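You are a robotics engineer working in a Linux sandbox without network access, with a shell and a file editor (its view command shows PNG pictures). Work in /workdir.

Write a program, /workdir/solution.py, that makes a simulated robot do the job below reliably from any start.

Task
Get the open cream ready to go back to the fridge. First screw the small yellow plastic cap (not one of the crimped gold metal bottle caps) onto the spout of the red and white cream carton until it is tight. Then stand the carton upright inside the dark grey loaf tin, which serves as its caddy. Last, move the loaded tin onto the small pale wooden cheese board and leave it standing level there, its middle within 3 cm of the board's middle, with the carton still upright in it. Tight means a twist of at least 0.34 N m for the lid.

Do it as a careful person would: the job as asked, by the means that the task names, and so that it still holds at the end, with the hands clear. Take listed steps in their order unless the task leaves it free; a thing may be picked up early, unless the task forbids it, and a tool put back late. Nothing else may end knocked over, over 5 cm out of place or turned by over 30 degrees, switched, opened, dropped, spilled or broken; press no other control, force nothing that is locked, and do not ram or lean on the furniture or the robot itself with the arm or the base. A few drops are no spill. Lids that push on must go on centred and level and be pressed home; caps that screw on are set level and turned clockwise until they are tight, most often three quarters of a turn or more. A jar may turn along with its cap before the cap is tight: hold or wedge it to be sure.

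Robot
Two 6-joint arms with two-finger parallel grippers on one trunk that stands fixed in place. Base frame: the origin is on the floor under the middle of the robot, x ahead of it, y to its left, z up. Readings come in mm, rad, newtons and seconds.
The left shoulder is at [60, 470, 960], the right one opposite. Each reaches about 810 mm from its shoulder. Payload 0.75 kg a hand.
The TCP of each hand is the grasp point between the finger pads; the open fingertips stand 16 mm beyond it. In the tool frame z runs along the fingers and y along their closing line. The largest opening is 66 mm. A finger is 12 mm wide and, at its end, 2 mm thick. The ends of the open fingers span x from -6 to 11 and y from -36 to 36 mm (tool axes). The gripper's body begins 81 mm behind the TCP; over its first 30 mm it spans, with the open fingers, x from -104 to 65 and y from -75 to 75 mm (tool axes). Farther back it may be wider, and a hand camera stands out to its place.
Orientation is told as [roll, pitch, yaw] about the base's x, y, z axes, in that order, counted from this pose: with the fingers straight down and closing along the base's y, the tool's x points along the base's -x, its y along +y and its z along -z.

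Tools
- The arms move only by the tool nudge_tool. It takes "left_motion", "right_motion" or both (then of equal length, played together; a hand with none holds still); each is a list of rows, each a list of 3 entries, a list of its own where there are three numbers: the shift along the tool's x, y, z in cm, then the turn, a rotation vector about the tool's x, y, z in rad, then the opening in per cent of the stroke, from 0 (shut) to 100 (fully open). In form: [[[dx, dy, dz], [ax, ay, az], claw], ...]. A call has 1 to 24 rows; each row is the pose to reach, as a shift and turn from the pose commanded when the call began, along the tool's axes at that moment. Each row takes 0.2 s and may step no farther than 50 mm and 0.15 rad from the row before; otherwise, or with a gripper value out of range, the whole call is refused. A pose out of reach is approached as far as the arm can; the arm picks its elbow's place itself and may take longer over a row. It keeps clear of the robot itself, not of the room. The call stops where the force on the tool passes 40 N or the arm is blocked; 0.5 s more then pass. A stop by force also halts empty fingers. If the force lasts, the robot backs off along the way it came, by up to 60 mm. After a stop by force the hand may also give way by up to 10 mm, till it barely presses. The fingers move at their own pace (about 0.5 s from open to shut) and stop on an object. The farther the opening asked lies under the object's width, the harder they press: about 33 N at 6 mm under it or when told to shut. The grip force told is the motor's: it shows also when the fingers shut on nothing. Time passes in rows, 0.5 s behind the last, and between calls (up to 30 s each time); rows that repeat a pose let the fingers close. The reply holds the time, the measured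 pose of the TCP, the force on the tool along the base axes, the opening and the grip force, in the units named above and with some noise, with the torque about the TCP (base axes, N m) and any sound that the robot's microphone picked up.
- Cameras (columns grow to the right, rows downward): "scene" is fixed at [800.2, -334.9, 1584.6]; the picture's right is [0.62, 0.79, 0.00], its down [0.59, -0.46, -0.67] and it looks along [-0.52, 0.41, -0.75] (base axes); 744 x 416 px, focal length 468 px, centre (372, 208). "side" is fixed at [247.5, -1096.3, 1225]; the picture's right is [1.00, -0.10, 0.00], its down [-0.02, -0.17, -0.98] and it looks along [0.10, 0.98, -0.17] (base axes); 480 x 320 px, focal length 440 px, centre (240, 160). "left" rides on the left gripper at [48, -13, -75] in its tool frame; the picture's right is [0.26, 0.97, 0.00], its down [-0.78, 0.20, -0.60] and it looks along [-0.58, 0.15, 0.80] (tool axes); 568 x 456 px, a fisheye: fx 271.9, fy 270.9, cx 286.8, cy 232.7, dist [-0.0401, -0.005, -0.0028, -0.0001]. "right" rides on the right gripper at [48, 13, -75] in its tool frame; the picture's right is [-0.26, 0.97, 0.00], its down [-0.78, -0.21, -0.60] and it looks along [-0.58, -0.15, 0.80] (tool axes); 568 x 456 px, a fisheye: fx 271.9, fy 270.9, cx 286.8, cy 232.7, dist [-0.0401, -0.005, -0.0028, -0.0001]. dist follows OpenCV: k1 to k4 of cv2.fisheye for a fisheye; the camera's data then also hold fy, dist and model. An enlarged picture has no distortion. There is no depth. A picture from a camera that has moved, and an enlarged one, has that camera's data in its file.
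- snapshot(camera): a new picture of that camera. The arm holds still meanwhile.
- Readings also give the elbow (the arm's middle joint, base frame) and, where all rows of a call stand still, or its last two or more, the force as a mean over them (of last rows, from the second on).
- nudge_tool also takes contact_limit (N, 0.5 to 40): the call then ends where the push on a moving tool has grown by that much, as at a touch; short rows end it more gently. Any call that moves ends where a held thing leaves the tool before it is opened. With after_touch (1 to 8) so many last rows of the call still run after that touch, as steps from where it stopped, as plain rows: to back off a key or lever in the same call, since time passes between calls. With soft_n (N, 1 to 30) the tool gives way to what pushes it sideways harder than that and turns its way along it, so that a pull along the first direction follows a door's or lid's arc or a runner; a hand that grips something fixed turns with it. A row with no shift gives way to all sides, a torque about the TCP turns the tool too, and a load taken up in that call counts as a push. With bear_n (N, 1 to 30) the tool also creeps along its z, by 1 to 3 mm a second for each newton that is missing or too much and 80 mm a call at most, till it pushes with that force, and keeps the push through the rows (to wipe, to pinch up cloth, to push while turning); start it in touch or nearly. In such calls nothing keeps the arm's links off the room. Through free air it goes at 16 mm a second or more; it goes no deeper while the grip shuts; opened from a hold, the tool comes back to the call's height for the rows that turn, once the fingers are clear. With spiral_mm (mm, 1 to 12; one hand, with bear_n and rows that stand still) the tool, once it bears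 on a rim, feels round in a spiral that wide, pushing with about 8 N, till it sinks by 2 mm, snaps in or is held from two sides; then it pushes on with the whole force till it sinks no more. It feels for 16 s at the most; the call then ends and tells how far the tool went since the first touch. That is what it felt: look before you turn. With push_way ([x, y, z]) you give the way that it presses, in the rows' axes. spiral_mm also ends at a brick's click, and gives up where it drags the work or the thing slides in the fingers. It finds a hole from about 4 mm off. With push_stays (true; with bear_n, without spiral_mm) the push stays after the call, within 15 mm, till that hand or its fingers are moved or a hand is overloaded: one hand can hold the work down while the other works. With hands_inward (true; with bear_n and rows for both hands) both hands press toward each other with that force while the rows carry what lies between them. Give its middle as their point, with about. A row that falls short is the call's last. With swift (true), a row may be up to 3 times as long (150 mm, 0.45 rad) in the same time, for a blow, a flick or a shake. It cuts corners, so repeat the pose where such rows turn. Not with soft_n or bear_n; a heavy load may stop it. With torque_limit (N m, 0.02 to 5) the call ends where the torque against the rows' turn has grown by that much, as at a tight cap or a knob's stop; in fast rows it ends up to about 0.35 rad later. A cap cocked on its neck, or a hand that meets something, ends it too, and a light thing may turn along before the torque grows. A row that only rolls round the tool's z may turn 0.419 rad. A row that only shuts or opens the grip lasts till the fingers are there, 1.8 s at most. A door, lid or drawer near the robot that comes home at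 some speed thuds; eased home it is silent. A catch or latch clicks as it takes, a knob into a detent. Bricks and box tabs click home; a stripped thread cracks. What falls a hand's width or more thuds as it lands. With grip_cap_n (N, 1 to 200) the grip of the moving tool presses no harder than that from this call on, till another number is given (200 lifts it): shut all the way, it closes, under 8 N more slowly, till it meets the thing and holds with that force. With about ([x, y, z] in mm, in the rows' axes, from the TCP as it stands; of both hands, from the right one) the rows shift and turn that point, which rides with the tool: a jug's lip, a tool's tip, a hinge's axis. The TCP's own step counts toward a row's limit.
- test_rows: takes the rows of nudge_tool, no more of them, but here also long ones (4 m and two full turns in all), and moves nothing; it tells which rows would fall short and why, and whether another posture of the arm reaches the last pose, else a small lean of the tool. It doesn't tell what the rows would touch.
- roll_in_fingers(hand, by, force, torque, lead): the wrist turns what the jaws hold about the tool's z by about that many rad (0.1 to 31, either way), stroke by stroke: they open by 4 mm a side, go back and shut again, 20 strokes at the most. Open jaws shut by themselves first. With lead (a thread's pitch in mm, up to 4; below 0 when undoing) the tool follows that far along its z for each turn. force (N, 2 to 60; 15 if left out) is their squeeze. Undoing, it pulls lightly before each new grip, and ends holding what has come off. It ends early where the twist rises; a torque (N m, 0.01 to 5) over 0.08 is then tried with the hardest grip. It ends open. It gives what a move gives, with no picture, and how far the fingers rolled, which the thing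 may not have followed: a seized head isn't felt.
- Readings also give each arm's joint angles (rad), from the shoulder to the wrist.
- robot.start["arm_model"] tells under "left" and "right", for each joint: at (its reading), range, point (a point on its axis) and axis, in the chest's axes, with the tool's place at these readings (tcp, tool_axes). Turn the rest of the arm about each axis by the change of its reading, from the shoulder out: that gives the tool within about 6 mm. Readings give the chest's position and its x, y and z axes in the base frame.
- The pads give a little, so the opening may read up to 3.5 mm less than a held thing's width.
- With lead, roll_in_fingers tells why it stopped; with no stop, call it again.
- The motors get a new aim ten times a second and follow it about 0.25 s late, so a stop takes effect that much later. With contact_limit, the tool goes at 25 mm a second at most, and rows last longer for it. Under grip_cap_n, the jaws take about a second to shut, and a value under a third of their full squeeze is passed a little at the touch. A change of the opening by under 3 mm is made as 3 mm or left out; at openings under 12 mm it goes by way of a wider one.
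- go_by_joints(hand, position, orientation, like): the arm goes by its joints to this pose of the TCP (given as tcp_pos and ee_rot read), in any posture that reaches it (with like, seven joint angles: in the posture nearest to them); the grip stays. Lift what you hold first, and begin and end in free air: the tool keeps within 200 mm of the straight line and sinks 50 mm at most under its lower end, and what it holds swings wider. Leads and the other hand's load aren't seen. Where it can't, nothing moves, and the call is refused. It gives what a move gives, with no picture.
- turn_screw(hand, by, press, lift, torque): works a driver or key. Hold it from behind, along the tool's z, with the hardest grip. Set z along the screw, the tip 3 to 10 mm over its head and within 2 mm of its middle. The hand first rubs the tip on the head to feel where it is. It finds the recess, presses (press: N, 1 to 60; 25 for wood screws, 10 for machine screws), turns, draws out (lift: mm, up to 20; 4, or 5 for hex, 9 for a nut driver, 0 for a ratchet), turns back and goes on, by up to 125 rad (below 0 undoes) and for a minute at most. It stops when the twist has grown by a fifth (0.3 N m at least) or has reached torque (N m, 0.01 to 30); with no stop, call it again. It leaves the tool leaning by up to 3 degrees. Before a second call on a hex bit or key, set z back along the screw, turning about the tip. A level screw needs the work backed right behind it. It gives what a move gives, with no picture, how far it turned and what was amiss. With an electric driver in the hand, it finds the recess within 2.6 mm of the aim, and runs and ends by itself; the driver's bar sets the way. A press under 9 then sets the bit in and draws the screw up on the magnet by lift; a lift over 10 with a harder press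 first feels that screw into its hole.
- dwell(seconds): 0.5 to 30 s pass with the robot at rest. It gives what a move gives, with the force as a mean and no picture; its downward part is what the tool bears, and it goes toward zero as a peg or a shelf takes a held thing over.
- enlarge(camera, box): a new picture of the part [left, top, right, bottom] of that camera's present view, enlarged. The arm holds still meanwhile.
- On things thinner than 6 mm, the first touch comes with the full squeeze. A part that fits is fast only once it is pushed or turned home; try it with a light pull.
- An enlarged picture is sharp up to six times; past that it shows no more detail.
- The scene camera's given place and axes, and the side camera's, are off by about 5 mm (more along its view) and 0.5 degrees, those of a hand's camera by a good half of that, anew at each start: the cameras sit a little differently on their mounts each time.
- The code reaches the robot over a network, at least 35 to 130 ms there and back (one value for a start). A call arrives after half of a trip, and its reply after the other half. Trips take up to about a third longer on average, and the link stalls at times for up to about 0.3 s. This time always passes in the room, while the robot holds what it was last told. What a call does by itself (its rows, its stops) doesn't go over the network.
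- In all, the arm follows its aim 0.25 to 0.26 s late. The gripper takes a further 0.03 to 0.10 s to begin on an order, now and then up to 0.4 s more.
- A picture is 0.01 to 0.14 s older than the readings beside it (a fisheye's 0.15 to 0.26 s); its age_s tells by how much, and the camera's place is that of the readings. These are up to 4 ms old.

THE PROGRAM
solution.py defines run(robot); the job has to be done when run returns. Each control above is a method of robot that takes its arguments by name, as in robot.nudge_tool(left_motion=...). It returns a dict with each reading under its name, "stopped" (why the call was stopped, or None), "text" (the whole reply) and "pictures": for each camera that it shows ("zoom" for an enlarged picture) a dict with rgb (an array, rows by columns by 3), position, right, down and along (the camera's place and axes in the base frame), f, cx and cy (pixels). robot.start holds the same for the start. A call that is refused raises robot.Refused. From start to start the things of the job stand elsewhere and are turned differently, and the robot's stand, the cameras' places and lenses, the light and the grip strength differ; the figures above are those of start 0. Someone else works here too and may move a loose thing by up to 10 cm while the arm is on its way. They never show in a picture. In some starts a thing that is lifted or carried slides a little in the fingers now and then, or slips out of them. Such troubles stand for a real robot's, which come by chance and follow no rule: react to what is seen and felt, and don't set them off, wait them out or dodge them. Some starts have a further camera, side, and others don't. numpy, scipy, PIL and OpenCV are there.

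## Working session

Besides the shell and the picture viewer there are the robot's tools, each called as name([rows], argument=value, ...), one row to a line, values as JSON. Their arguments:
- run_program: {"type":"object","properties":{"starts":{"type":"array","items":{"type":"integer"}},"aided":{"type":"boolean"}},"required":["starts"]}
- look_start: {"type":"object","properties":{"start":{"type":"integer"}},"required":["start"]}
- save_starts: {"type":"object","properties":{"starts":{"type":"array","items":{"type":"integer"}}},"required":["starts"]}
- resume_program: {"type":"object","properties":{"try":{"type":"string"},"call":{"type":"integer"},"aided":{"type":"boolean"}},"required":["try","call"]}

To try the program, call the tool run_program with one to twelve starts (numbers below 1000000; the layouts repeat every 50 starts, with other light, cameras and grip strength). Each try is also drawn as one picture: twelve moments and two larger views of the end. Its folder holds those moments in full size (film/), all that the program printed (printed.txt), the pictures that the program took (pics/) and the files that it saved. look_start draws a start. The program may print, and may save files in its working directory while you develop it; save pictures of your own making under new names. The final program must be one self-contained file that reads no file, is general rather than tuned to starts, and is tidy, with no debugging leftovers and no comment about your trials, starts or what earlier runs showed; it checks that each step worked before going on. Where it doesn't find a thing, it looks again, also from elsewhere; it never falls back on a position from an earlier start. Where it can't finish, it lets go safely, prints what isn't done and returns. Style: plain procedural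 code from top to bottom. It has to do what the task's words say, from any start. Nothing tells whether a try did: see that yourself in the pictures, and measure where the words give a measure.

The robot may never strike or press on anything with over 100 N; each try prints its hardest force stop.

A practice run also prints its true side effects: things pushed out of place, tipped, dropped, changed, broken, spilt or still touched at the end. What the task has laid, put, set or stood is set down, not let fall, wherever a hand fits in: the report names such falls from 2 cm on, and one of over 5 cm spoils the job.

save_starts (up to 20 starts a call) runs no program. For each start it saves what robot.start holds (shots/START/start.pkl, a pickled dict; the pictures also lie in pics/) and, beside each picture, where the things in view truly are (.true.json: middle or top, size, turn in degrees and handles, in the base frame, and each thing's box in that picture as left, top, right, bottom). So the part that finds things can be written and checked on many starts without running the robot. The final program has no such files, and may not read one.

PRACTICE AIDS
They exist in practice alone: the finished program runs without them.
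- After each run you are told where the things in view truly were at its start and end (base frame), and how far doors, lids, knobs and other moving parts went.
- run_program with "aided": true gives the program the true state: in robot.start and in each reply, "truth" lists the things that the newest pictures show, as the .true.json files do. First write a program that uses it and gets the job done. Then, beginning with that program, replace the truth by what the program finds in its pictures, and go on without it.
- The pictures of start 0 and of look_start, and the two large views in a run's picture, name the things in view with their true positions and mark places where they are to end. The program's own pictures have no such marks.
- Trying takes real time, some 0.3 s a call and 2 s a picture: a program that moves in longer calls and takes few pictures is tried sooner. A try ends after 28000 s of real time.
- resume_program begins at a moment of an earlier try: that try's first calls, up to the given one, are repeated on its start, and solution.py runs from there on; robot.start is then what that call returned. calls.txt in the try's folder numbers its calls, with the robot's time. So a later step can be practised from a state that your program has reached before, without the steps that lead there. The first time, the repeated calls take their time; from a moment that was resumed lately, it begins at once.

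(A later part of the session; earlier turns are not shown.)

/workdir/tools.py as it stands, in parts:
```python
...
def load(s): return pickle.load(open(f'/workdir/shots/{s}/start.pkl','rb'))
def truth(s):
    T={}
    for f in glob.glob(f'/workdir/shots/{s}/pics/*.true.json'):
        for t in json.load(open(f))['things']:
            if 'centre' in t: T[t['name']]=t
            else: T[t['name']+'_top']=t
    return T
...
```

```bash
cd /workdir && cat dev/p2_fit.py
```

```text
# ---------------------------------------------------------------- cameras

def make_view(picture):
    """A picture with its lens and its camera's pose; hidden pixels are NaN in 'image'."""
    u, _, v = np.linalg.svd(np.column_stack([picture["right"], picture["down"], picture["along"]]))
    return {"rgb": picture["rgb"], "image": cv2.GaussianBlur(picture["rgb"].astype(np.float32), (0, 0), 0.7),
            "pose": (np.array(picture["position"], float), u @ v),
            "focal": np.array([picture["f"], picture.get("fy", picture["f"])]),
            "centre": np.array([picture["cx"], picture["cy"]]),
            "dist": picture["dist"] if picture.get("model") == "fisheye" else None}


def compose(outer, inner):
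    return outer[0] + outer[1] @ inner[0], outer[1] @ inner[1]


def relative(frame, pose):
    return frame[1].T @ (pose[0] - frame[0]), frame[1].T @ pose[1]


def to_pixels(view, points):
    """Pixels of points given in the camera's own axes."""
    if view["dist"] is None:
        scale = 1 / np.maximum(points[..., 2], 1e-3)
    else:
        radius = np.hypot(points[..., 0], points[..., 1]) + 1e-9
        angle = np.arctan2(radius, points[..., 2])
        a2, k = np.minimum(angle ** 2, 2.2), view["dist"]
        scale = angle * (1 + a2 * (k[0] + a2 * (k[1] + a2 * (k[2] + a2 * k[3])))) / radius
    return view["centre"] + view["focal"] * points[..., :2] * scale[..., None]


def project(view, points):
    return to_pixels(view, (np.asarray(points, float) - view["pose"][0]) @ view["pose"][1])


def hand_view(hand, picture=None):
    """A picture of the hand's camera, placed by the calibration, with the fingers blanked out."""
    arm = arms[hand]
    view = make_view(picture or state["robot"].snapshot(camera=hand)["pictures"][hand])
    p, R = compose(view["pose"], relative(arm["told_mount"], (np.zeros(3), np.eye(3))))
    view["joints"] = inverse(hand, p, R)
    view["tool"] = (p, true_rotation(hand, view["joints"], arm["offsets"]))
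    view["pose"] = compose(view["tool"], arm["mount"])
    hidden = np.ones(view["rgb"].shape[:2], np.uint8)
    cv2.circle(hidden, tuple(int(v) for v in view["centre"]), 274, 0, -1)
    hidden[410:] = 1
    outline = np.array([[-2, -0.5, 16], [8.5, -0.5, 16], [8.5, 2.7, 16], [12.5, 10.5, -4], [16.5, 19, -23], [-11, 2, -12],
                        [-20, 4.5, -38], [-28, 6.5, -60], [22, 3.5, -28], [19, 24, -32]])
    root = np.array([[17, 17, -24], [22, 3.5, -28], [30, 4, -38], [29, 30, -42], [30, 4, -55], [-20, 4.5, -38],
                     [-28, 6.5, -60], [0, 40, -60]])
    for side in (1, -1):
        for part in (outline, root):
            points = (part + [0, opening(hand) / 2, 0]) * [1, side, 1]
            pixels = to_pixels(view, (points - arm["mount"][0]) @ arm["mount"][1])
            cv2.fillConvexPoly(hidden, cv2.convexHull(np.round(pixels).astype(np.int32)), 1)
    view["image"][cv2.dilate(hidden, np.ones((5, 5), np.uint8)) > 0] = np.nan
    return view


# ---------------------------------------------------------------- outlines of things
# An outline has one row per point: position, direction of the edge, outward direction, and the kind of edge.

ANY, RED_ENDS, RED_BEGINS, BRIGHTENS, DARKENS, YELLOW_ENDS, GREY_ENDS = range(7)
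CARTON_HALF, CARTON_TOP, SPOUT_TOP = 27.0, 120.3, 132.2
CAP_RADIUS, CAP_HEIGHT = 13.5, 10.5
TIN_HALF, TIN_HEIGHT, TIN_FLOOR = np.array([125.0, 65.0]), 70.0, 4.0
BOARD_HALF, BOARD_HEIGHT = np.array([100.0, 65.0]), 25.0


def circle_edge(radius, z, kind, count=32):
    angle = (np.arange(count) + 0.5) * 2 * np.pi / count
    out = np.column_stack([np.cos(angle), np.sin(angle), 0 * angle])
    return np.column_stack([out * radius + z * UP, np.cross(UP, out), out, np.full(count, kind)])


def straight_edge(a, b, out, kind, count):
    a, b = np.array(a, float), np.array(b, float)
    rest = np.concatenate([(b - a) / np.linalg.norm(b - a), out, [kind]])
    return np.hstack([a + (b - a) * (np.arange(count)[:, None] + 0.5) / count, np.tile(rest, (count, 1))])


def box_edge(a, b, z, kind, along, across, corner):
    ends = [straight_edge([s * a, corner - b, z], [s * a, b - corner, z], [s, 0, 0], kind, across) for s in (1, -1)]
    sides = [straight_edge([corner - a, s * b, z], [a - corner, s * b, z], [0, s, 0], kind, along) for s in (1, -1)]
    return np.vstack(ends + sides)


def facing(edge, eye, upward=0.0):
    toward = eye - edge[:, :3]
    toward /= np.linalg.norm(toward, axis=1)[:, None]
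    return np.sum(toward * edge[:, 6:9], axis=1) + upward * toward[:, 2]


def cap_outline(eye, z=0.0):
    top, foot = circle_edge(12.8, z + 9.9, YELLOW_ENDS), circle_edge(CAP_RADIUS, z + 0.8, YELLOW_ENDS)
    return np.vstack([top[facing(top, eye) < 0], foot[facing(foot, eye) > 0]])


def carton_body(eye):
    top = box_edge(27.6, 27.6, CARTON_TOP, RED_ENDS, 12, 12, 2)
    foot = box_edge(CARTON_HALF, CARTON_HALF, 0, ANY, 8, 8, 2)
    parts = [top, foot[facing(foot, eye) > 0.1]]
    for sx in (1, -1):
        for sy in (1, -1):
            if max(sx * eye[0], sy * eye[1]) > CARTON_HALF + 12:
                x, y = sx * CARTON_HALF, sy * CARTON_HALF
                parts.append(straight_edge([x, y, 4], [x, y, 110], [0.7 * sx, 0.7 * sy, 0], ANY, 14))
    return np.vstack(parts)


def flange_edge(eye, radius, z):
    """The part of the spout's flange that a cylinder of this radius and top leaves in view."""
    flange = circle_edge(16.45, 121.9, RED_BEGINS)
    sight = flange[:, :3] + (eye - flange[:, :3]) * (z - 121.9) / (eye[2] - 121.9)
    return flange[(np.hypot(sight[:, 0], sight[:, 1]) > radius + 1.5) & (facing(flange, eye) > -0.6) | (facing(flange, eye) > 0)]


def open_carton_outline(eye):
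    return np.vstack([carton_body(eye), flange_edge(eye, 11.0, SPOUT_TOP),
                      circle_edge(11.0, SPOUT_TOP, DARKENS, 24), circle_edge(9.2, SPOUT_TOP, BRIGHTENS, 24)])


def closed_carton_outline(eye):
    top = circle_edge(12.8, SPOUT_TOP + 1.2, YELLOW_ENDS)
    return np.vstack([carton_body(eye), flange_edge(eye, CAP_RADIUS, SPOUT_TOP + 1.2), top[facing(top, eye) < 0]])


def tin_outline(eye):
    outer = box_edge(*TIN_HALF, 68.7, ANY, 24, 12, 14)
    outer[:, 9] = np.where(facing(outer, eye, -0.35) < 0, GREY_ENDS, ANY)
    return np.vstack([outer, box_edge(117, 57, TIN_HEIGHT, ANY, 24, 12, 10)])


def board_outline(eye):
    upper, lower = box_edge(*BOARD_HALF, 20, ANY, 18, 12, 6), box_edge(*BOARD_HALF, 5, ANY, 18, 12, 6)
    return np.vstack([box_edge(95, 60, BOARD_HEIGHT, DARKENS, 18, 12, 4),
                      upper[facing(upper, eye, 1.0) > 0.3], lower[facing(lower, eye) > 0.2]])


def finger_outline(eye):
    parts = []
    for s in (1, -1):
        parts += [straight_edge([0, s * 32.65, TIP], [7, s * 32.65, TIP], [0, -0.3 * s, 1], BRIGHTENS, 6),
                  straight_edge([-1.6, s * 32.75, 14], [-19.9, s * 37.6, -38], [-1, -0.3 * s, 0], BRIGHTENS, 24),
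                  straight_edge([8.85, s * 36.1, 13], [16, s * 50.85, -22], [0.5, s, 0], BRIGHTENS, 14)]
    return np.vstack(parts)


# ---------------------------------------------------------------- fitting outlines to pictures

def edge_peaks(image, pixels, normals, kinds, reach):
    """The four best edges of the right kind along each normal: offsets, strengths, and which points are in view."""
    step = max(0.5, reach / 20)
    offsets = np.arange(-reach - 2 * step, reach + 2.5 * step, step)
    grid = pixels[:, None] + offsets[None, :, None] * normals[:, None]
    along = normals[:, None, ::-1] * [-1, 1]
    colour = 12 + sum(cv2.remap(image, (grid + side * along).astype(np.float32), None, cv2.INTER_LINEAR,
                                borderValue=(np.nan,) * 3) for side in (-1.2, 0, 1.2)) / 3
    r, g, b = np.moveaxis(np.log(colour), 2, 0)
    cues = np.array([np.log(colour.sum(2)), r - g, r - b, 2 * g - r - b])
    light, red, warm, yellow = (cues[..., 2:] - cues[..., :-2]) / min(1.0, step)
    response = np.choose(kinds.astype(int)[:, None], [np.sqrt(light ** 2 + 2 * red ** 2 + 2 * warm ** 2), -red, red,
                                                      light, -light, -yellow, 2 * warm + 0.3 * np.abs(light)])
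    response = np.maximum(response, 0)
    before, here, after = response[:, :-2], response[:, 1:-1], response[:, 2:]
    peaks = np.where((here > before) & (here >= after), here, 0)
    best = np.argsort(-peaks, axis=1)[:, :4]
    a, strength, c = (np.nan_to_num(np.take_along_axis(m, best, 1)) for m in (before, peaks, after))
    where = offsets[2:-2][best] + step * np.clip(0.5 * (a - c) / (a - 2 * strength + c - 1e-9), -0.5, 0.5)
    weight = strength ** 2 / (strength ** 2 + 0.07 ** 2) * np.sqrt(strength / (strength[:, :1] + 1e-9))
    return where, weight, np.isfinite(here[:, here.shape[1] // 2])


def fit_outlines(view, outlines, place, size, reaches, tries=60):
    """Find the parameters (unit normal beforehand) at which the outlines lie on the picture's edges.

    place(x) gives each outline's pose in the camera's axes. Returns x, its covariance, and for each outline
    the share of its points in view that met an edge, and the share that is in view."""
    x, unit = np.zeros(size), np.eye(size)
    for reach in reaches:
        poses = place(x)
        edges = [outline(-R.T @ p) for outline, (p, R) in zip(outlines, poses)]

        def pixels_at(poses, column=None):
            return to_pixels(view, np.vstack([(e[:, :3] + (0.1 * e[:, column:column + 3] if column else 0)) @ R.T + p
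                                              for e, (p, R) in zip(edges, poses)]))

        pixels = pixels_at(poses)
        normals = (pixels_at(poses, 3) - pixels)[:, ::-1] * [1, -1]
        normals /= np.linalg.norm(normals, axis=1)[:, None] + 1e-12
        normals *= np.where(np.sum(normals * (pixels_at(poses, 6) - pixels), axis=1) < 0, -1, 1)[:, None]
        J = np.column_stack([100 * np.sum(normals * (pixels_at(place(x + 0.01 * e)) - pixels), axis=1) for e in unit])
        where, weight, seen = edge_peaks(view["image"], pixels, normals, np.concatenate([e[:, 9] for e in edges]), reach)
        steps = np.random.default_rng(0).normal(size=(tries, size))
        steps[0], tries = 0, 1
        for blur in np.geomspace(reach / 3, max(0.6, reach / 12), 8):
            miss = where - (steps @ J.T)[..., None]
            match = weight * np.exp(-0.5 * (miss / blur) ** 2)
            total = match.sum(2)
            stiffness = total / (total + 0.3) / (2 * blur) ** 2
            information = (J.T * stiffness[:, None]) @ J + unit
            pull = (stiffness * (match * miss).sum(2) / (total + 1e-9)) @ J - x - steps
            steps = steps + np.linalg.solve(information, pull[..., None])[..., 0]
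        best = np.argmax(match.max(2).sum(1) - np.sum((x + steps) ** 2, axis=1))
        x = x + steps[best]
    cuts = np.cumsum([len(e) for e in edges])[:-1]
    quality = [(m[s].sum() / max(s.sum(), 1), s.mean()) for m, s in zip(np.split(match[best].max(1), cuts), np.split(seen, cuts))]
    return x, np.linalg.inv(information[best]), quality


def calibrate_mount(hand, picture):
    """Find where the camera really sits on the hand from the open fingers in its picture."""
    view = make_view(picture)
    view["image"] += 60
    p, R = arms[hand]["told_mount"]

    def mount(x):
        return p + R @ (x[:3] * [1.7, 1.7, 4.5]), rot_about(0.004 * x[3:]) @ R

    x, _, [(score, _)] = fit_outlines(view, [finger_outline], lambda x: [relative(mount(x), (np.zeros(3), np.eye(3)))],
                                      6, (24, 8, 3), 150)
    if score > 0.6:
        arms[hand]["mount"] = mount(x)
    return score > 0.6


def measure(hand, view, names, spread, turn=0.03, shared=0.0, height=4.0):
    """Fit things near their last known poses in a hand's picture, together with the hand's orientation error."""
    arm = arms[hand]
    root = np.linalg.cholesky(arm["covariance"])

    def poses(x):
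        return [(things[name]["pose"][0] + x[5:8] * [shared, shared, height] + np.append(spread * own[:2], 0),
                 rot_z(turn * own[2]) @ things[name]["pose"][1]) for name, own in zip(names, x[8:].reshape(-1, 3))]

    def place(x):
        tool = (view["tool"][0], true_rotation(hand, view["joints"], arm["offsets"] + root @ x[:5]))
        return [relative(compose(tool, arm["mount"]), pose) for pose in poses(x)]

    distance = np.linalg.norm(things[names[0]]["pose"][0] + things[names[0]]["height"] * UP - view["pose"][0])
    reach = 2.3 * view["focal"][0] * np.hypot(np.hypot(spread, shared) / distance, np.sqrt(np.trace(arm["covariance"]) / 3))
    reach = float(np.clip(reach, 10, 44))
    x, covariance, quality = fit_outlines(view, [things[name]["outline"] for name in names], place, 8 + 3 * len(names),
                                          (reach, reach / 3, 4, 3), 150)
    return {"poses": dict(zip(names, poses(x))), "quality": dict(zip(names, quality)),
            "offsets": arm["offsets"] + root @ x[:5], "covariance": root @ covariance[:5, :5] @ root.T}


def adopt_calibration(hand, result):
    arms[hand]["offsets"] = result["offsets"]
    arms[hand]["covariance"] = result["covariance"] + 0.004 ** 2 * np.eye(5)


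def set_up(robot):
    state.update(robot=robot, reply=robot.start)
    for hand in SHOULDER:
        mount = relative(read_pose(hand), make_view(robot.start["pictures"][hand])["pose"])
        arms[hand] = {"claw": 100.0, "wrist": 1.0, "load": None, "offsets": np.zeros(5), "told_mount": mount, "mount": mount,
                      "covariance": np.diag(np.radians([1.0, 1.5, 2.8, 2.2, 2.8]) ** 2)}
        forget_aim(hand)
    for name, outline, height in (("cap", cap_outline, CAP_HEIGHT), ("carton", open_carton_outline, CARTON_TOP),
                                  ("tin", tin_outline, TIN_HEIGHT), ("board", board_outline, BOARD_HEIGHT)):
        things[name] = {"outline": outline, "height": height, "pose": None}
```

```bash
cd /workdir && cat dev/p3_plan.py dev/dbg.py dev/xc.py dev/x5.py
```

```text
# ---------------------------------------------------------------- room for the hands

def block(xs, ys, zs):
    """Points all over a box."""
    axes = [np.linspace(a, b, int(np.ceil((b - a) / 16)) + 1) for a, b in (xs, ys, zs)]
    points = np.stack(np.meshgrid(*axes), -1).reshape(-1, 3)
    return points[np.any((points == points.min(0)) | (points == points.max(0)), axis=1)]


HAND_PARTS = [block((-22, 22), (-75, 75), (-98, -70)), block((-38, 30), (-36, 36), (-98, -85)),
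              block((40, 62), (-25, 25), (-92, -70)), block((-38, 30), (-28, 28), (-220, -98)),
              block((-22, 22), (-22, 22), (-13, 13)) @ rot_y(0.44).T + [-90, 0, -118]]
HAND_BODY = np.vstack(HAND_PARTS)
FINGER = np.array([[x, y, z] for z, left, right, thick in ((16, -3, 9, 3), (6, -6, 11, 7), (-4, -9, 13, 11), (-14, -12, 15, 15),
                                                           (-28, -18, 20, 21), (-42, -25, 28, 26), (-56, -25, 25, 26))
                   for x in (left, (left + right) / 2, right) for y in ((16 - z) * 0.08, thick)])
SOLIDS = {"cap": [(CAP_RADIUS, CAP_RADIUS, CAP_HEIGHT)], "carton": [(28.5, 28.5, CARTON_TOP + 1), (14, 14, SPOUT_TOP + 3)],
          "tin": [(*TIN_HALF, TIN_HEIGHT)], "board": [(*BOARD_HALF, BOARD_HEIGHT)]}


def placed(pose, points):
    return points @ pose[1].T + pose[0]


def shifted(pose, shift):
    return pose[0] + shift, pose[1]


def yaw_of(pose):
    return np.arctan2(pose[1][1, 0], pose[1][0, 0])


def finger_points(width):
    finger = FINGER + [0, width / 2, 0]
    return np.vstack([finger, finger * [1, -1, 1]])


def thing_points(name):
    return np.vstack([block((-a, a), (-b, b), (0, top)) for a, b, top in SOLIDS[name]])


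def distance_to(points, name, pose):
    local = (points - pose[0]) @ pose[1]
    nearest = np.inf
    for a, b, top in SOLIDS[name]:
        beyond = np.abs(local - [0, 0, top / 2]) - [a, b, top / 2]
        nearest = min(nearest, np.min(np.linalg.norm(np.maximum(beyond, 0), axis=1) + np.minimum(beyond.max(1), 0)))
    return nearest


def scenery(*left_out, **moved):
    """The poses of the things, without some and with others put elsewhere."""
    poses = {name: thing["pose"] for name, thing in things.items() if thing["pose"] is not None}
    return {name: pose for name, pose in {**poses, **moved}.items() if name not in left_out}


def room(points, poses):
    return min([distance_to(points, name, pose) for name, pose in poses.items()] + [200.0])


def grasp_room(tool, width, name, poses):
    """The least gap around a hand at a grasp; the fingers may touch the thing that they take."""
    body = placed(tool, HAND_BODY)
    others = {other: pose for other, pose in poses.items() if other != name}
    return min(room(body, poses), room(placed(tool, finger_points(width)), others), body[:, 2].min() - TABLE)


def ease_of(hand, *tools):
    """How far from its limits the arm is at the worst of these poses."""
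    return min(slack(joints_for(hand, *tool)) for tool in tools)


def tool_for(pose, held):
    """The hand's pose that puts a thing, held at this pose in the hand, at a pose in the room."""
    R = pose[1] @ held[1].T
    return pose[0] - R @ held[0], R


def route(hand, goal, points, poses, margin=12.0):
    """Poses that lead to a goal and keep these points of the hand and its load clear; None if there are none."""
    start = hand_pose(hand)
    least = min(margin, room(placed(start, points), poses) - 2, room(placed(goal, points), poses) - 2)
    floor = min(TABLE + margin, placed(start, points)[:, 2].min() - 2, placed(goal, points)[:, 2].min() - 2)

    def over(pose, z, back):
        inward = rot_z(bearing(hand, pose[0]))[:, 0]
        return at_height(pose[0], max(z, pose[0][2])) - back * inward, pose[1]

    def upright(pose):
        return pose[0], rot_about(np.cross(pose[1][:, 2], -UP) * 0.8) @ pose[1]

    ways = [[goal]]
    for z in (960, 1000, 1040, 1080):
        for back in (0, 60, 130):
            a, b = over(start, z, back), over(goal, z, back)
            ways += [[b, goal], [a, goal], [a, b, goal]]
            if arms[hand]["load"] is None and z > 1000:
                ways += [[a, upright(a), upright(b), b, goal]]
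    for way in ways:
        path = plan(hand, start, way, 25.0)
        if path is not None:
            swept = np.vstack([placed((forward(hand, q)[0], true_rotation(hand, q, arms[hand]["offsets"])), points) for q in path])
            if swept[:, 2].min() >= floor and room(swept, poses) >= least:
                return way
    return None


def go(hand, *poses, **options):
    stopped = move(hand, *poses, **options)
    if stopped:
        raise Trouble(f"the {hand} hand was stopped: {stopped}")


def travel(hand, goal, width=None, pace=35.0, riders=()):
    """Go to a pose around all known things, with whatever the hand holds."""
    load = arms[hand]["load"]
    points = [HAND_BODY, finger_points(max(opening(hand), width or 0))]
    if load:
        points.append(placed(arms[hand]["held"], thing_points(load)))
    way = route(hand, goal, np.vstack(points), scenery(load, *riders))
    if way is None:
        raise Trouble(f"the {hand} hand has no free way to {np.round(goal[0])}")
    go(hand, *way, width=width, pace=pace)


# ---------------------------------------------------------------- grasps

def cap_grasp(pose, heading, lean=0.0):
    R = pointing(heading, lean)
    return pose[0] + (1.0 + 4 * np.cos(lean) + 7 * np.sin(lean)) * UP - R @ [1.5, 0, 12], R


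def carton_grasp(pose, heading, lean, roll):
    R = pointing(heading, lean, roll)
    return pose[0] + 90 * UP - R @ [2, 0, 6], R


def hold_grasp(pose, heading):
    """From the side, camera on top, shallow enough to leave the spout to the other hand."""
    R = pointing(heading, 1.12, np.pi)
    return pose[0] + 96 * UP - 17 * rot_z(heading)[:, 0], R


def tin_grasp(pose, side, along, lean, roll):
    """Astride a long wall, sloping with it and leaning along it."""
    R = pose[1] @ rot_about([-0.29 * side, 0, 0]) @ pointing(0.0, lean, roll)
    return placed(pose, np.array([along, side * 50.5, TIN_HEIGHT - 33])) - R @ [3, 0, TIP], R


def backed_off(tool, distance):
    return shifted(tool, -distance * tool[1][:, 2])


# ---- development aids
import pickle, time, copy, traceback, sys
np.set_printoptions(precision=1, suppress=True, linewidth=200)
LOG = []
TXT = []
NAMES = {'cap': 'lid', 'carton': 'light cream carton', 'tin': 'loaf tin', 'board': 'cheese board'}
def say(*a):
    TXT.append(f"[{state['reply'].get('time_s', 0):.1f}] " + ' '.join(f'{x:.2f}' if isinstance(x, float) else str(x) for x in a))
def show(h, tag=''):
    r = state['reply']
    say(tag, h[0], 'p', reading(h, 'tcp_pos'), 'F', reading(h, 'force'), 'M', r[h + '_moment'], 'o', opening(h), 'g', r[h + '_grasp_force'], 'q5', float(np.degrees(read_joints(h)[5])), 
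        [l[:130] for l in r['text'].split('\n') if not l.startswith(('left', 'right', 'chest', 'time_s', 'stops so'))] or '')
def truth_of(r, name):
    c = [t for t in r.get('truth', []) if t['name'] == NAMES[name] and 'centre' in t and t['centre'][0] < 760]
    return c[0] if c else None
def tell(tag=''):
    r = state['robot'].last
    say('   TRUE', tag, *[f"{n} {t['centre']} y{t['yaw']} t{t['tilt']}" for n in NAMES for t in [truth_of(r, n)] if t])
def from_truth():
    for n in NAMES:
        t = truth_of(state['robot'].last, n)
        if t: things[n]['pose'] = (np.array([*t['centre'][:2], t['foot_top_z'][0]]), rot_z(np.radians(t['yaw'])))
class Spy:
    def __init__(s, robot):
        s.r = robot; s.start = s.last = robot.start; s.Refused = robot.Refused; s.n = 0; s.keep('start', {}, robot.start)
    def keep(s, name, kw, r):
        r = dict(r); r['pictures'] = {c: dict(p, rgb=cv2.imencode('.jpg', p['rgb'], [cv2.IMWRITE_JPEG_QUALITY, 97, cv2.IMWRITE_JPEG_SAMPLING_FACTOR, cv2.IMWRITE_JPEG_SAMPLING_FACTOR_444])[1]) for c, p in r.get('pictures', {}).items()}
        LOG.append(dict(n=s.n, name=name, kw=kw, r=r, arms=copy.deepcopy(arms), things={n: t['pose'] for n, t in things.items()}))
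    def __getattr__(s, name):
        def call(**kw):
            r = getattr(s.r, name)(**kw); s.n += 1; s.last = r; s.keep(name, kw, r); return r
        return call
_measure = measure
def measure(hand, view, names, *a, **k):
    res = _measure(hand, view, names, *a, **k)
    say(f"  #{state['robot'].n} measure", hand[0], *[f"{n} {res['poses'][n][0]} {np.degrees(np.arctan2(res['poses'][n][1][1,0], res['poses'][n][1][0,0])):.1f} q{res['quality'][n][0]:.2f}/{res['quality'][n][1]:.2f}" for n in names], 'off', np.degrees(res['offsets']))
    return res
_run = run
def run(robot):
    try: _run(Spy(robot))
    except Exception: TXT.append(traceback.format_exc()); print(traceback.format_exc()[-400:])
    finally:
        pickle.dump(LOG, open('log.pkl', 'wb')); open('trace.txt', 'w').write('\n'.join(TXT) + '\n')
def restore(robot, name, n):
    L = pickle.load(open(f'/workdir/runs/{name}/log.pkl', 'rb'))
    state.update(robot=robot, reply=robot.start)
    e = [e for e in L if e['n'] > n][:1] or L[-1:]
    arms.update(e[0]['arms']); 
    for h in arms: arms[h]['wrist'] = np.sign(robot.start[h + '_joint angles'][5]); arms[h].setdefault('way', np.zeros(6)); arms[h].setdefault('load', None); arms[h]['claw'] = [x for x in L if x['n'] <= n][-1]['arms'][h]['claw']
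    for name, outline, height in (("cap", cap_outline, CAP_HEIGHT), ("carton", open_carton_outline, CARTON_TOP), ("tin", tin_outline, TIN_HEIGHT), ("board", board_outline, BOARD_HEIGHT)):
        things[name] = {"outline": outline, "height": height, "pose": e[0]['things'][name]}
    robot.n = n

def zoom(robot, cam, P, half=70):
    pic = robot.start['pictures'].get(cam) or pickle.load(open('/workdir/runs/006_start12/log.pkl', 'rb'))[0]['r']['pictures'][cam]
    v = make_view(dict(pic, rgb=np.zeros((4, 4, 3), np.uint8))); u, w = project(v, P)
    W, H = (744, 416) if cam == 'scene' else (480, 320); b = half * H / W
    u = np.clip(u, half, W - half); w = np.clip(w, b, H - b)
    robot.enlarge(camera=cam, box=[int(u - half), int(w - b), int(u + half), int(w + b)])
def hide(view, points):
    mask = np.zeros(view['rgb'].shape[:2], np.uint8)
    cv2.fillConvexPoly(mask, cv2.convexHull(np.round(project(view, points)).astype(np.int32)), 1)
    view['image'][mask > 0] = np.nan
def look(hand, names, *a, cap=None, view=None, **k):
    v = view or hand_view(hand)
    if cap is not None:
        p, R = v['tool']; hide(v, np.vstack([circle_edge(15, z, 0)[:, :3] for z in (-1, 12)]) @ (R @ DOWN).T + p + R @ cap)
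    res = measure(hand, v, names, *a, **k); adopt_calibration(hand, res)
    for n in names: things[n]['pose'] = res['poses'][n]
    return v
def held_cap(hand, view, guess, spread=(2, .5, 2)):
    arm = arms[hand]; guess = guess * [1, 0, 1]
    x, _, [(s, seen)] = fit_outlines(view, [cap_outline], lambda x: [relative(arm['mount'], (guess + x * spread, DOWN))], 3, (16, 6, 3))
    say('held cap', guess + x * spread, s, seen)
    return guess + x * spread
def run(robot):
    set_up(robot); h = 'left'; r = 'right'
    for k in SHOULDER: calibrate_mount(k, robot.start['pictures'][k])
    from_truth()
    move(r, (np.array([380, -130, 1080.]), pointing(0.9, 0.2))); look(r, ['tin', 'board'], 2, shared=6)
    move(r, (np.array([300, -300, 1100.]), pointing(0.6, 0.2)))
    move(h, (np.array([380, 130, 1080.]), pointing(-1.2))); show(h)
    look(h, ['carton', 'tin', 'board', 'cap'], 2, shared=6)
    K = things['cap']['pose'][0]; R = pointing(bearing(h, K))
    move(h, (at_height(K, 1060), R), (at_height(K, 915), R), width=45); show(h)
    look(h, ['cap'], 5); K = things['cap']['pose'][0]
    move(h, (K + 30 * UP - 1.5 * R[:, 0], R), pace=15); show(h)
    look(h, ['cap'], 2, height=2); K = things['cap']['pose'][0]
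    move(h, (K + 18 * UP - 1.5 * R[:, 0], R), pace=6); show(h, str(K + 18 * UP - 1.5 * R[:, 0]))
    g = relative(hand_pose(h), things['cap']['pose'])[0]; say('cap in tool', g)
    grip(h, 0); show(h, 'grip')
    move(h, (at_height(K, 1050), R)); show(h)
    g = held_cap(h, hand_view(h), g); tell()
    C = things['carton']['pose'][0]; R = pointing(bearing(h, C), 0, -2.85)
    move(h, (C + (SPOUT_TOP + 45) * UP - 22 * R[:, 0], R)); show(h)
    v = hand_view(h); held_cap(h, v, g); look(h, ['carton'], 5, view=v, cap=g); tell()
    for k, off in enumerate(([0, 0], [0, 0], [1.5, 0], [-1.5, 0], [0, 1.5], [0, -1.5], [0, 0])):
        if k:
            move(h, (at_height(reading(h, 'tcp_pos'), P[2] + 16), R), (C + (SPOUT_TOP + 40) * UP - 22 * R[:, 0], R), pace=12)
            look(h, ['carton'], 3, turn=0.1, height=2, cap=g); tell()
        C = things['carton']['pose'][0]
        P = C + SPOUT_TOP * UP - R @ g + R @ [*off, 0]
        move(h, (P + 20 * UP, R), (P + 4 * UP, R), pace=8, ease=False)
        line_up(h, C - hand_pose(h)[1] @ g + R @ [*off, 0]); show(h, 'hover ' + str(P))
        sink(h, reading(h, 'tcp_pos')[2] - P[2] + 8, 5); show(h, f'{off} sunk {P[2] - reading(h, "tcp_pos")[2]:.1f}'); hand_view(h); tell()
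    press(h, 7); show(h, 'pressed')
    for k in range(7):
        st = twist(h, 0.8); show(h, 'turn'); hand_view(h); tell()
        if reading(h, 'moment')[2] > 0.14: break
```

```bash
cd /workdir && cat tools.py dev/lg.py dev/ov.py dev/t1.py dev/t2.py dev/vis0.py dev/x7.py; cat runs/013_start14/trace.txt | cut -c1-260 | tail -40; ls shots/3 shots/3/pics; python3 -c "
from tools import *
for t in truth(3): print(t)
" | cut -c1-300 | head -40
```

```text
import pickle, json, numpy as np, glob
def load(s): return pickle.load(open(f'/workdir/shots/{s}/start.pkl','rb'))
def truth(s):
    T={}
    for f in glob.glob(f'/workdir/shots/{s}/pics/*.true.json'):
        for t in json.load(open(f))['things']:
            if 'centre' in t: T[t['name']]=t
            else: T[t['name']+'_top']=t
    return T
import cv2
def sheet(ims,cols,name,labels=None,scale=1.0):
    h=max(i.shape[0] for i in ims); w=max(i.shape[1] for i in ims)
    rows=(len(ims)+cols-1)//cols
    S=np.zeros((rows*h,cols*w,3),np.uint8)
    for k,i in enumerate(ims):
        if i.ndim==2: i=np.dstack([i]*3)
        r,c=divmod(k,cols); S[r*h:r*h+i.shape[0],c*w:c*w+i.shape[1]]=i
        if labels is not None: cv2.putText(S,str(labels[k]),(c*w+4,r*h+20),0,0.7,(0,255,255),2)
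    if scale!=1: S=cv2.resize(S,None,fx=scale,fy=scale,interpolation=cv2.INTER_AREA if scale<1 else cv2.INTER_CUBIC)
    cv2.imwrite(f'/workdir/v/{name}.png' if '.' not in name else f'/workdir/v/{name}',S[...,::-1])
import sys,glob,os; sys.path.insert(0,'/workdir')
from tools import *
def rundir(n=None):
    if n is None: return max(glob.glob('/workdir/runs/*'),key=lambda d:os.path.getmtime(d+'/printed.txt') if os.path.exists(d+'/printed.txt') else 0)
    return sorted(glob.glob(f'/workdir/runs/{n}*'))[-1]
def getlog(n=None):
    L=pickle.load(open(rundir(n)+'/log.pkl','rb'))
    for e in L:
        for p in e['r']['pictures'].values(): p['rgb']=cv2.imdecode(p['rgb'],1)
    return L
import sys; sys.path.insert(0,'/workdir'); sys.path.insert(0,'/workdir/dev')
from lg import *
import solution as S
np.set_printoptions(precision=2,suppress=True,linewidth=200)
def at(L,n):
    "restore the state at call n and return its hand view"
    i=[k for k,e in enumerate(L) if e['n']==n][0]; e=L[i]
    S.arms.update(e['arms'])
    for h in S.arms: S.arms[h].setdefault('wrist',1.0)
    S.state['reply']=[x['r'] for x in L[:i+1] if 'left_opening' in x['r']][-1]
    for name, outline, height in (("cap", S.cap_outline, S.CAP_HEIGHT), ("carton", S.open_carton_outline, S.CARTON_TOP), ("tin", S.tin_outline, S.TIN_HEIGHT), ("board", S.board_outline, S.BOARD_HEIGHT)):
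        S.things[name]={"outline":outline,"height":height,"pose":e['things'].get(name)}
    h=e['kw'].get('camera','left')
    return h,S.hand_view(h,e['r']['pictures'][h])
def crop(view,c,half,z,pts=(),gain=1.0):
    M=np.array([[z,0,(half-c[0])*z],[0,z,(half-c[1])*z]],float)
    im=cv2.warpAffine(np.clip(view['rgb']*gain,0,255).astype(np.uint8),M,(int(2*half*z),)*2,flags=cv2.INTER_CUBIC)
    for p in pts:
        q=M@[p[0],p[1],1]; cv2.circle(im,(int(round(q[0])),int(round(q[1]))),1,(0,255,255),-1)
    return im
def outline_px(view,outline,pose):
    e=outline(pose[1].T@(view['pose'][0]-pose[0])); return S.project(view,e[:,:3]@pose[1].T+pose[0])
import sys; sys.path.insert(0,'dev')
from ov import *
def hide(view, points):
    mask = np.zeros(view['rgb'].shape[:2], np.uint8)
    cv2.fillConvexPoly(mask, cv2.convexHull(np.round(S.project(view, points)).astype(np.int32)), 1)
    view['image'][mask > 0] = np.nan
def tr(e,n): return S.truth_of(e['r'],n)
for run,ns in (('006',(12,14,16,18,20,22,24,26,28)),('010',None)):
    L=getlog(run)
    for e in L:
        if e['name']!='snapshot' or (ns and e['n'] not in ns): continue
        h,v=at(L,e['n']); arm=S.arms[h]; g0=np.array([2,0,19.])
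        x,cov,[(s,seen)]=S.fit_outlines(v,[S.cap_outline],lambda x:[S.relative(arm['mount'],(g0+x*[3,1,4],S.DOWN))],3,(16,6,3,3))
        g=g0+x*[3,1,4]; p,R=v['tool']
        hide(v, np.vstack([S.circle_edge(14.5, z, 0)[:, :3] for z in (-.5, 11)]) @ (R @ S.DOWN).T + p + R @ g)
        t=tr(e,'carton'); k=tr(e,'cap')
        S.things['carton']['pose']=(np.array([t['centre'][0]-2,t['centre'][1],860.]),S.rot_z(np.radians(t['yaw'])))
        r=S._measure(h,v,['carton'],3,turn=.05,height=3)
        Rt=S.true_rotation(h,v['joints'],r['offsets'])
        sp=S.relative((p,Rt),(r['poses']['carton'][0]+S.SPOUT_TOP*S.UP,np.eye(3)))[0]
        d=R.T@(np.array(t['centre'][:2]+[992.2+5.7])-k['centre'])
        print(run,e['n'],'cap',g,'%.2f'%s,'spout',sp,'%.2f'%r['quality']['carton'][0],'diff',sp-g,'true',d,t['tilt'])
import sys; sys.path.insert(0,'/workdir'); sys.path.insert(0,'dev')
from tools import *
import solution as S
from solution import *
class R: start=load(12)
S.set_up(R); print(len(HAND_BODY))
# tin grasp orientation
p,Rr=tin_grasp((np.array([350,-100,860.]),rot_z(np.pi/2)),1,0,0,0); print(p,Rr)
# hold feasibility map
for y in range(0,261,20):
    print(y,end=': ')
    for x in range(330,511,30):
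        pose=(np.array([x,y,860.]),np.eye(3))
        ok=[h for h in range(-20,121,5) if ease_of('right',hold_grasp(pose,np.radians(h)),backed_off(hold_grasp(pose,np.radians(h)),60),shifted(hold_grasp(pose,np.radians(h)),85*UP))>0.12]
        L=ease_of('left',(pose[0]+(SPOUT_TOP+50)*UP,pointing(bearing('left',pose[0]))))
        s=''
        if ok:
            a=np.array(ok); cuts=np.split(a,np.where(np.diff(a)>5)[0]+1); s=','.join(f'{c[0]}..{c[-1]}' for c in cuts)
        print(f"{'L' if L>0.12 else '-'}{s:18s}",end='')
    print()
# hand-hand gap
from scipy.spatial import cKDTree
pose=(np.zeros(3),np.eye(3)); t=hold_grasp(pose,0)
P=cKDTree(placed(t,np.vstack([HAND_BODY,finger_points(55)])))
for w in (26,40):
    print(w,[int(P.query(placed((139*UP,pointing(a)),np.vstack([HAND_BODY,finger_points(w)])))[0].min()) for a in np.radians(np.arange(0,360,20))])
print(placed(t,HAND_BODY)[:,2].min())
import sys; sys.path.insert(0,'/workdir'); sys.path.insert(0,'/workdir/dev')
from tools import *
from base import *
from scipy.optimize import least_squares
def campose(pic):
    R=np.column_stack([pic['right'],pic['down'],pic['along']]); u,_,v=np.linalg.svd(R)
    return np.array(pic['position'],float),u@v
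def proj(pic,X,cam=None):
    p,R=cam or campose(pic)
    d=(np.asarray(X,float)-p)@R
    if pic.get('model')=='fisheye':
        r=np.hypot(d[...,0],d[...,1])+1e-9; t=np.arctan2(r,d[...,2]); k=pic['dist']; t2=np.minimum(t*t,2.2)
        s=t*(1+t2*(k[0]+t2*(k[1]+t2*(k[2]+t2*k[3]))))/r
    else: s=1/np.maximum(d[...,2],1e-3)
    return np.stack([pic['cx']+pic['f']*s*d[...,0],pic['cy']+pic.get('fy',pic['f'])*s*d[...,1]],-1)
def ortho(pic,cam=None,z=860,x=(280,900),y=(-600,700),res=2.0,img=None):
    X,Y=np.meshgrid(np.arange(x[0],x[1],res),np.arange(y[0],y[1],res),indexing='ij')
    u=proj(pic,np.stack([X,Y,np.full_like(X,z)],-1),cam).astype(np.float32)
    return cv2.remap(pic['rgb'] if img is None else img,u[...,0],u[...,1],cv2.INTER_LINEAR)
def getlog(n): return pickle.load(open(f'/workdir/runs/{n}/log.pkl','rb'))
def run(robot):
    set_up(robot); h = 'right'
    for k in SHOULDER: calibrate_mount(k, robot.start['pictures'][k])
    from_truth()
    move(h, (np.array([380, -130, 1080.]), pointing(0.9, 0.2))); look(h, ['tin', 'board'], 2, shared=6)
    P = np.array([450, -400, 1060.]); e = np.array(robot.start['pictures']['side']['position']); a = np.arctan2(*(P - e)[1::-1])
    for hd in (a, a - np.pi / 2, a - np.pi):
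        move(h, (P, pointing(hd))); show(h); zoom(robot, 'side', P + 95 * UP, 120)
    grip(h, 27); zoom(robot, 'side', P + 95 * UP, 120)
    zoom(robot, 'scene', P + 95 * UP, 140)
    move(h, (P, pointing(a - np.pi / 2))); zoom(robot, 'scene', P + 95 * UP, 140)
[18.3] grip l p [423.8 197.7 877. ] F [ 3.7 -2.1 -0.3] M [0.01, 0.17, 0.01] o 26.30 g 12.10 q5 -3.22 
[20.6]  l p [ 421.2  199.1 1047.1] F [-7.2  5.8 -7.4] M [-0.06, -0.25, 0.02] o 26.30 g 12.10 q5 -3.41 
[20.6] held cap [ 1.5  0.3 22.4] 0.75 0.62
[20.6]    TRUE  cap [417.0, 196.0, 1033.0] y91.0 t1 carton [335.0, 43.0, 926.0] y80.0 t0 tin [355.0, -142.0, 895.0] y90.0 t0 board [525.0, -66.0, 872.0] y90.0 t0
[26.0]  l p [ 329.6   65.  1037.7] F [-3.9  2.8 -3.9] M [0.08, -0.11, -0.01] o 26.10 g 12.00 q5 -165.73 
[26.0] held cap [ 2.5  0.1 25.1] 0.50 0.66
[26.0]    TRUE  cap [326.0, 57.0, 1020.0] y-121.0 t1 carton [335.0, 43.0, 926.0] y80.0 t0 tin [355.0, -142.0, 895.0] y90.0 t0 board [525.0, -66.0, 872.0] y90.0 t0
[30.7] 14 l p [ 330.    65.1 1038.3] F [-1.9  2.5 -2.1] M [0.06, -0.06, 0.01] o 26.10 g 12.30 q5 -165.66 
[30.7] held cap [ 1.8  0.3 26.2] 0.59 0.69
[30.7]    TRUE  cap [327.0, 57.0, 1021.0] y-121.0 t1 carton [335.0, 43.0, 926.0] y80.0 t0 tin [355.0, -142.0, 895.0] y90.0 t0 board [525.0, -66.0, 872.0] y90.0 t0
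[34.5] 14 l p [ 330.2   65.1 1038.6] F [-0.7  1.6 -2. ] M [0.04, -0.08, 0.01] o 26.10 g 12.40 q5 -165.70 
[34.5] held cap [ 1.6  0.2 26.6] 0.64 0.69
[34.5]    TRUE  cap [327.0, 57.0, 1021.0] y-121.0 t1 carton [335.0, 43.0, 926.0] y80.0 t0 tin [355.0, -142.0, 895.0] y90.0 t0 board [525.0, -66.0, 872.0] y90.0 t0
[39.1] 20 l p [ 330.2   64.9 1039. ] F [-0.7 -1.1 -0.4] M [0.12, 0.0, 0.01] o 25.90 g 19.20 q5 -165.76 
[39.1] held cap [ 1.4  0.3 26.8] 0.65 0.69
[39.1]    TRUE  cap [327.0, 57.0, 1022.0] y-121.0 t1 carton [335.0, 43.0, 926.0] y80.0 t0 tin [355.0, -142.0, 895.0] y90.0 t0 board [525.0, -66.0, 872.0] y90.0 t0
[42.9] 20 l p [ 330.1   65.1 1038.1] F [  8.4 -13.2   6.6] M [0.35, 0.15, 0.04] o 25.90 g 19.10 q5 -165.70 
[42.9] held cap [ 1.4  0.3 26.9] 0.68 0.69
[42.9]    TRUE  cap [327.0, 57.0, 1020.0] y-121.0 t1 carton [335.0, 43.0, 926.0] y80.0 t0 tin [355.0, -142.0, 895.0] y90.0 t0 board [525.0, -66.0, 872.0] y90.0 t0
[48.1] 26 l p [ 329.9   65.1 1039.5] F [-7.  10.7 -7.7] M [-0.36, -0.15, -0.01] o 25.70 g 26.00 q5 -165.75 
[48.1] held cap [ 1.5  0.2 26.7] 0.57 0.69
[48.1]    TRUE  cap [327.0, 57.0, 1022.0] y-121.0 t1 carton [335.0, 43.0, 926.0] y80.0 t0 tin [355.0, -142.0, 895.0] y90.0 t0 board [525.0, -66.0, 872.0] y90.0 t0
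[51.9] 26 l p [ 330.    65.  1040.3] F [-4.4  7.4 -4.1] M [-0.26, -0.1, -0.01] o 25.70 g 25.60 q5 -165.72 
[51.9] held cap [ 1.6  0.1 26.6] 0.60 0.69
[51.9]    TRUE  cap [327.0, 57.0, 1023.0] y-121.0 t1 carton [335.0, 43.0, 926.0] y80.0 t0 tin [355.0, -142.0, 895.0] y90.0 t0 board [525.0, -66.0, 872.0] y90.0 t0
[56.5] 40 l p [ 329.9   65.2 1039.8] F [ 6.  -7.8  5.1] M [0.1, 0.16, 0.01] o 25.70 g 32.70 q5 -165.71 
[56.5] held cap [ 1.5  0.1 26.7] 0.55 0.69
[56.5]    TRUE  cap [327.0, 57.0, 1022.0] y-121.0 t1 carton [335.0, 43.0, 926.0] y80.0 t0 tin [355.0, -142.0, 895.0] y90.0 t0 board [525.0, -66.0, 872.0] y90.0 t0
[60.3] 40 l p [ 329.9   65.1 1040.2] F [-4.3  6.4 -5.3] M [-0.21, -0.07, -0.08] o 25.70 g 32.50 q5 -165.78 
[60.3] held cap [ 1.6  0.2 26.8] 0.53 0.69
[60.3]    TRUE  cap [327.0, 57.0, 1023.0] y-121.0 t1 carton [335.0, 43.0, 926.0] y80.0 t0 tin [355.0, -142.0, 895.0] y90.0 t0 board [525.0, -66.0, 872.0] y90.0 t0
shots/3:
pics
start.pkl

shots/3/pics:
000_left.json
000_left.png
000_left.true.json
000_right.json
000_right.png
000_right.true.json
000_scene.json
000_scene.png
000_scene.true.json
000_side.json
000_side.png
000_side.true.json
light cream carton
loaf tin_top
loaf tin
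cheese board
lid
```

View /workdir/start0/pics/000_scene.png

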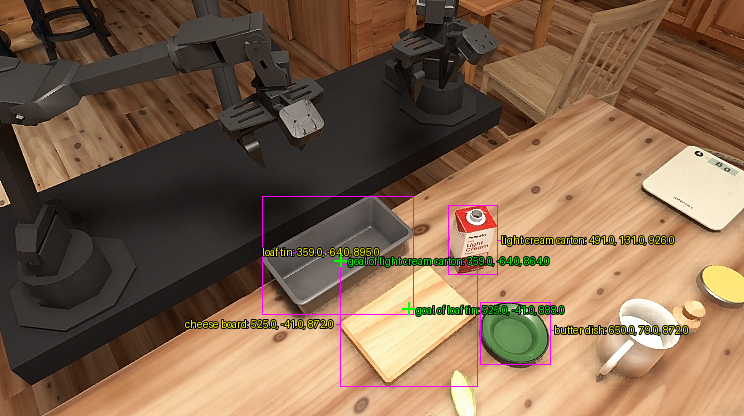

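```bash
cd /workdir && python3 -c "
from tools import *
import numpy as np
for s in range(20):
    T=truth(s); st=load(s)
    f=lambda n:(str([int(v) for v in T[n]['centre'][:2]])+' %4d'%T[n]['yaw']) if n in T else '-'
    print(s,'carton',f('light cream carton'),'| tin',f('loaf tin'),'| board',f('cheese board'),'| cap',f('lid'),'|',np.round(st['left_tcp_pos']),np.round(st['right_tcp_pos']), list(st['pictures']))
"; cat shots/3/pics/000_scene.true.json | head -c 2500
```

```text
0 carton [491, 131]   67 | tin [359, -64]   90 | board [525, -41]   90 | cap [420, 219]   90 | [ 303.  185. 1122.] [ 272. -103. 1099.] ['scene', 'right', 'left', 'side']
1 carton [492, 52]  -22 | tin [350, -200]   90 | board [494, -140]   90 | cap [389, 120]   90 | [ 356.  683. 1088.] [ 293. -199. 1100.] ['scene', 'right', 'left', 'side']
2 carton [411, 125]  130 | tin [373, -174]   90 | board [525, -53]   90 | cap [420, 207]   90 | [ 275.   93. 1099.] [ 262. -124. 1099.] ['scene', 'right', 'left', 'side']
3 carton [502, 252]   45 | tin [374, -36]   90 | board [525, 7]   90 | cap [420, 267]   90 | [ 205.  697. 1141.] [ 284.  -61. 1098.] ['scene', 'right', 'left', 'side']
4 carton [538, 126]    1 | tin [355, -58]   90 | board [525, -114]   90 | cap [420, 146]   90 | [ 312.  735. 1090.] [ 269. -110. 1134.] ['scene', 'right', 'left', 'side']
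5 carton [354, 127]   84 | tin [403, -257]   90 | board [554, -90]   90 | cap [449, 170]   90 | [ 280.   76. 1099.] [ 260. -128. 1099.] ['scene', 'right', 'left', 'side']
6 carton [421, 172]  167 | tin [432, -30]   90 | board [575, -26]   90 | cap [470, 234]   90 | [ 312.  170. 1099.] [ 276.  -88. 1099.] ['scene', 'right', 'left', 'side']
7 carton [335, 162] -165 | tin [364, -156]   90 | board [525, -108]   90 | cap [420, 152]   90 | [ 311.  171. 1100.] [ 268. -112. 1099.] ['scene', 'right', 'left', 'side']
8 carton [520, 33]  177 | tin [398, -92]   90 | board [552, -140]   90 | cap [447, 120]   90 | [ 340.  705. 1086.] [ 272. -102. 1132.] ['scene', 'right', 'left', 'side']
9 carton [532, 307]  124 | tin [376, 116]   90 | board [525, 38]   90 | cap [420, 298]   90 | [ 267.  323. 1198.] [ 289.  -26. 1098.] ['scene', 'right', 'left', 'side']
10 carton [362, 175]  -85 | tin [369, 3]   90 | board [525, -70]   90 | cap [420, 190]   90 | [ 333.  252. 1100.] [ 277.  -88. 1098.] ['scene', 'right', 'left', 'side']
11 carton [336, 63]  123 | tin [356, -189]   90 | board [525, -78]   90 | cap [420, 182]   90 | [ 277.   86. 1099.] [ 270. -106. 1098.] ['scene', 'right', 'left', 'side']
12 carton [393, 64] -143 | tin [347, -123]   90 | board [525, -10]   90 | cap [420, 250]   90 | [ 304.  183. 1100.] [ 275.  -92. 1099.] ['scene', 'right', 'left', 'side']
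13 carton [438, 99]   24 | tin [349, -192]   90 | board [498, -90]   90 | cap [393, 170]   90 | [ 338.  707. 1087.] [ 259. -130. 1127.] ['scene', 'right', 'left', 'side']
14 carton [335, 43]   80 | tin [355, -142]   90 | board [525, -66]   90 | cap [420, 194]   90 | [ 278.   86. 1120.] [ 314. -163. 1100.] ['scene', 'right', 'left', 'side']
15 carton [392, 126]  107 | tin [360, -82]   90 | board [525, -39]   90 | cap [420, 221]   90 | [ 260.  130. 1123.] [ 269. -109. 1120.] ['scene', 'right', 'left', 'side']
16 carton [517, 284]   -4 | tin [377, -51]   90 | board [525, 33]   90 | cap [420, 293]   90 | [ 329.  259. 1100.] [ 289.  -29. 1097.] ['scene', 'right', 'left', 'side']
17 carton [496, 109]  137 | tin [354, -233]   90 | board [525, -62]   90 | cap - | [ 338.  707. 1085.] [ 259. -130. 1140.] ['scene', 'right', 'left', 'side']
18 carton [503, 216] -124 | tin [359, -208]   90 | board [525, -91]   90 | cap [420, 169]   90 | [ 319.  728. 1086.] [ 264. -121. 1100.] ['scene', 'right', 'left', 'side']
19 carton [544, 23] -161 | tin [396, -180]   90 | board [541, -140]   90 | cap [436, 120]   90 | [ 355.  686. 1090.] [ 264. -120. 1099.] ['scene', 'right', 'left', 'side']
{"time_s": 0.0, "things": [{"name": "light cream carton", "centre": [502.0, 252.0, 926.0], "size": [57.0, 57.0, 133.0], "yaw": 45.0, "tilt": 0, "foot_top_z": [860.0, 993.0], "box": [215, 265, 267, 338]}, {"name": "loaf tin", "top": [374.0, -36.0, 864.0], "size": [206.0, 86.0], "yaw": 90.0}, {"name": "loaf tin", "centre": [374.0, -36.0, 895.0], "size": [250.0, 130.0, 70.0], "yaw": 90.0, "tilt": 0, "foot_top_z": [860.0, 930.0], "box": [215, 139, 307, 239]}, {"name": "cheese board", "centre": [525.0, 7.0, 872.0], "size": [200.0, 130.0, 25.0], "yaw": 90.0, "tilt": 0, "foot_top_z": [860.0, 885.0], "box": [157, 192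, 245, 281]}, {"name": "lid", "centre": [420.0, 267.0, 865.0], "size": [27.0, 27.0, 11.0], "yaw": 90.0, "tilt": 0, "foot_top_z": [860.0, 871.0], "box": [286, 303, 301, 318]}]}
```

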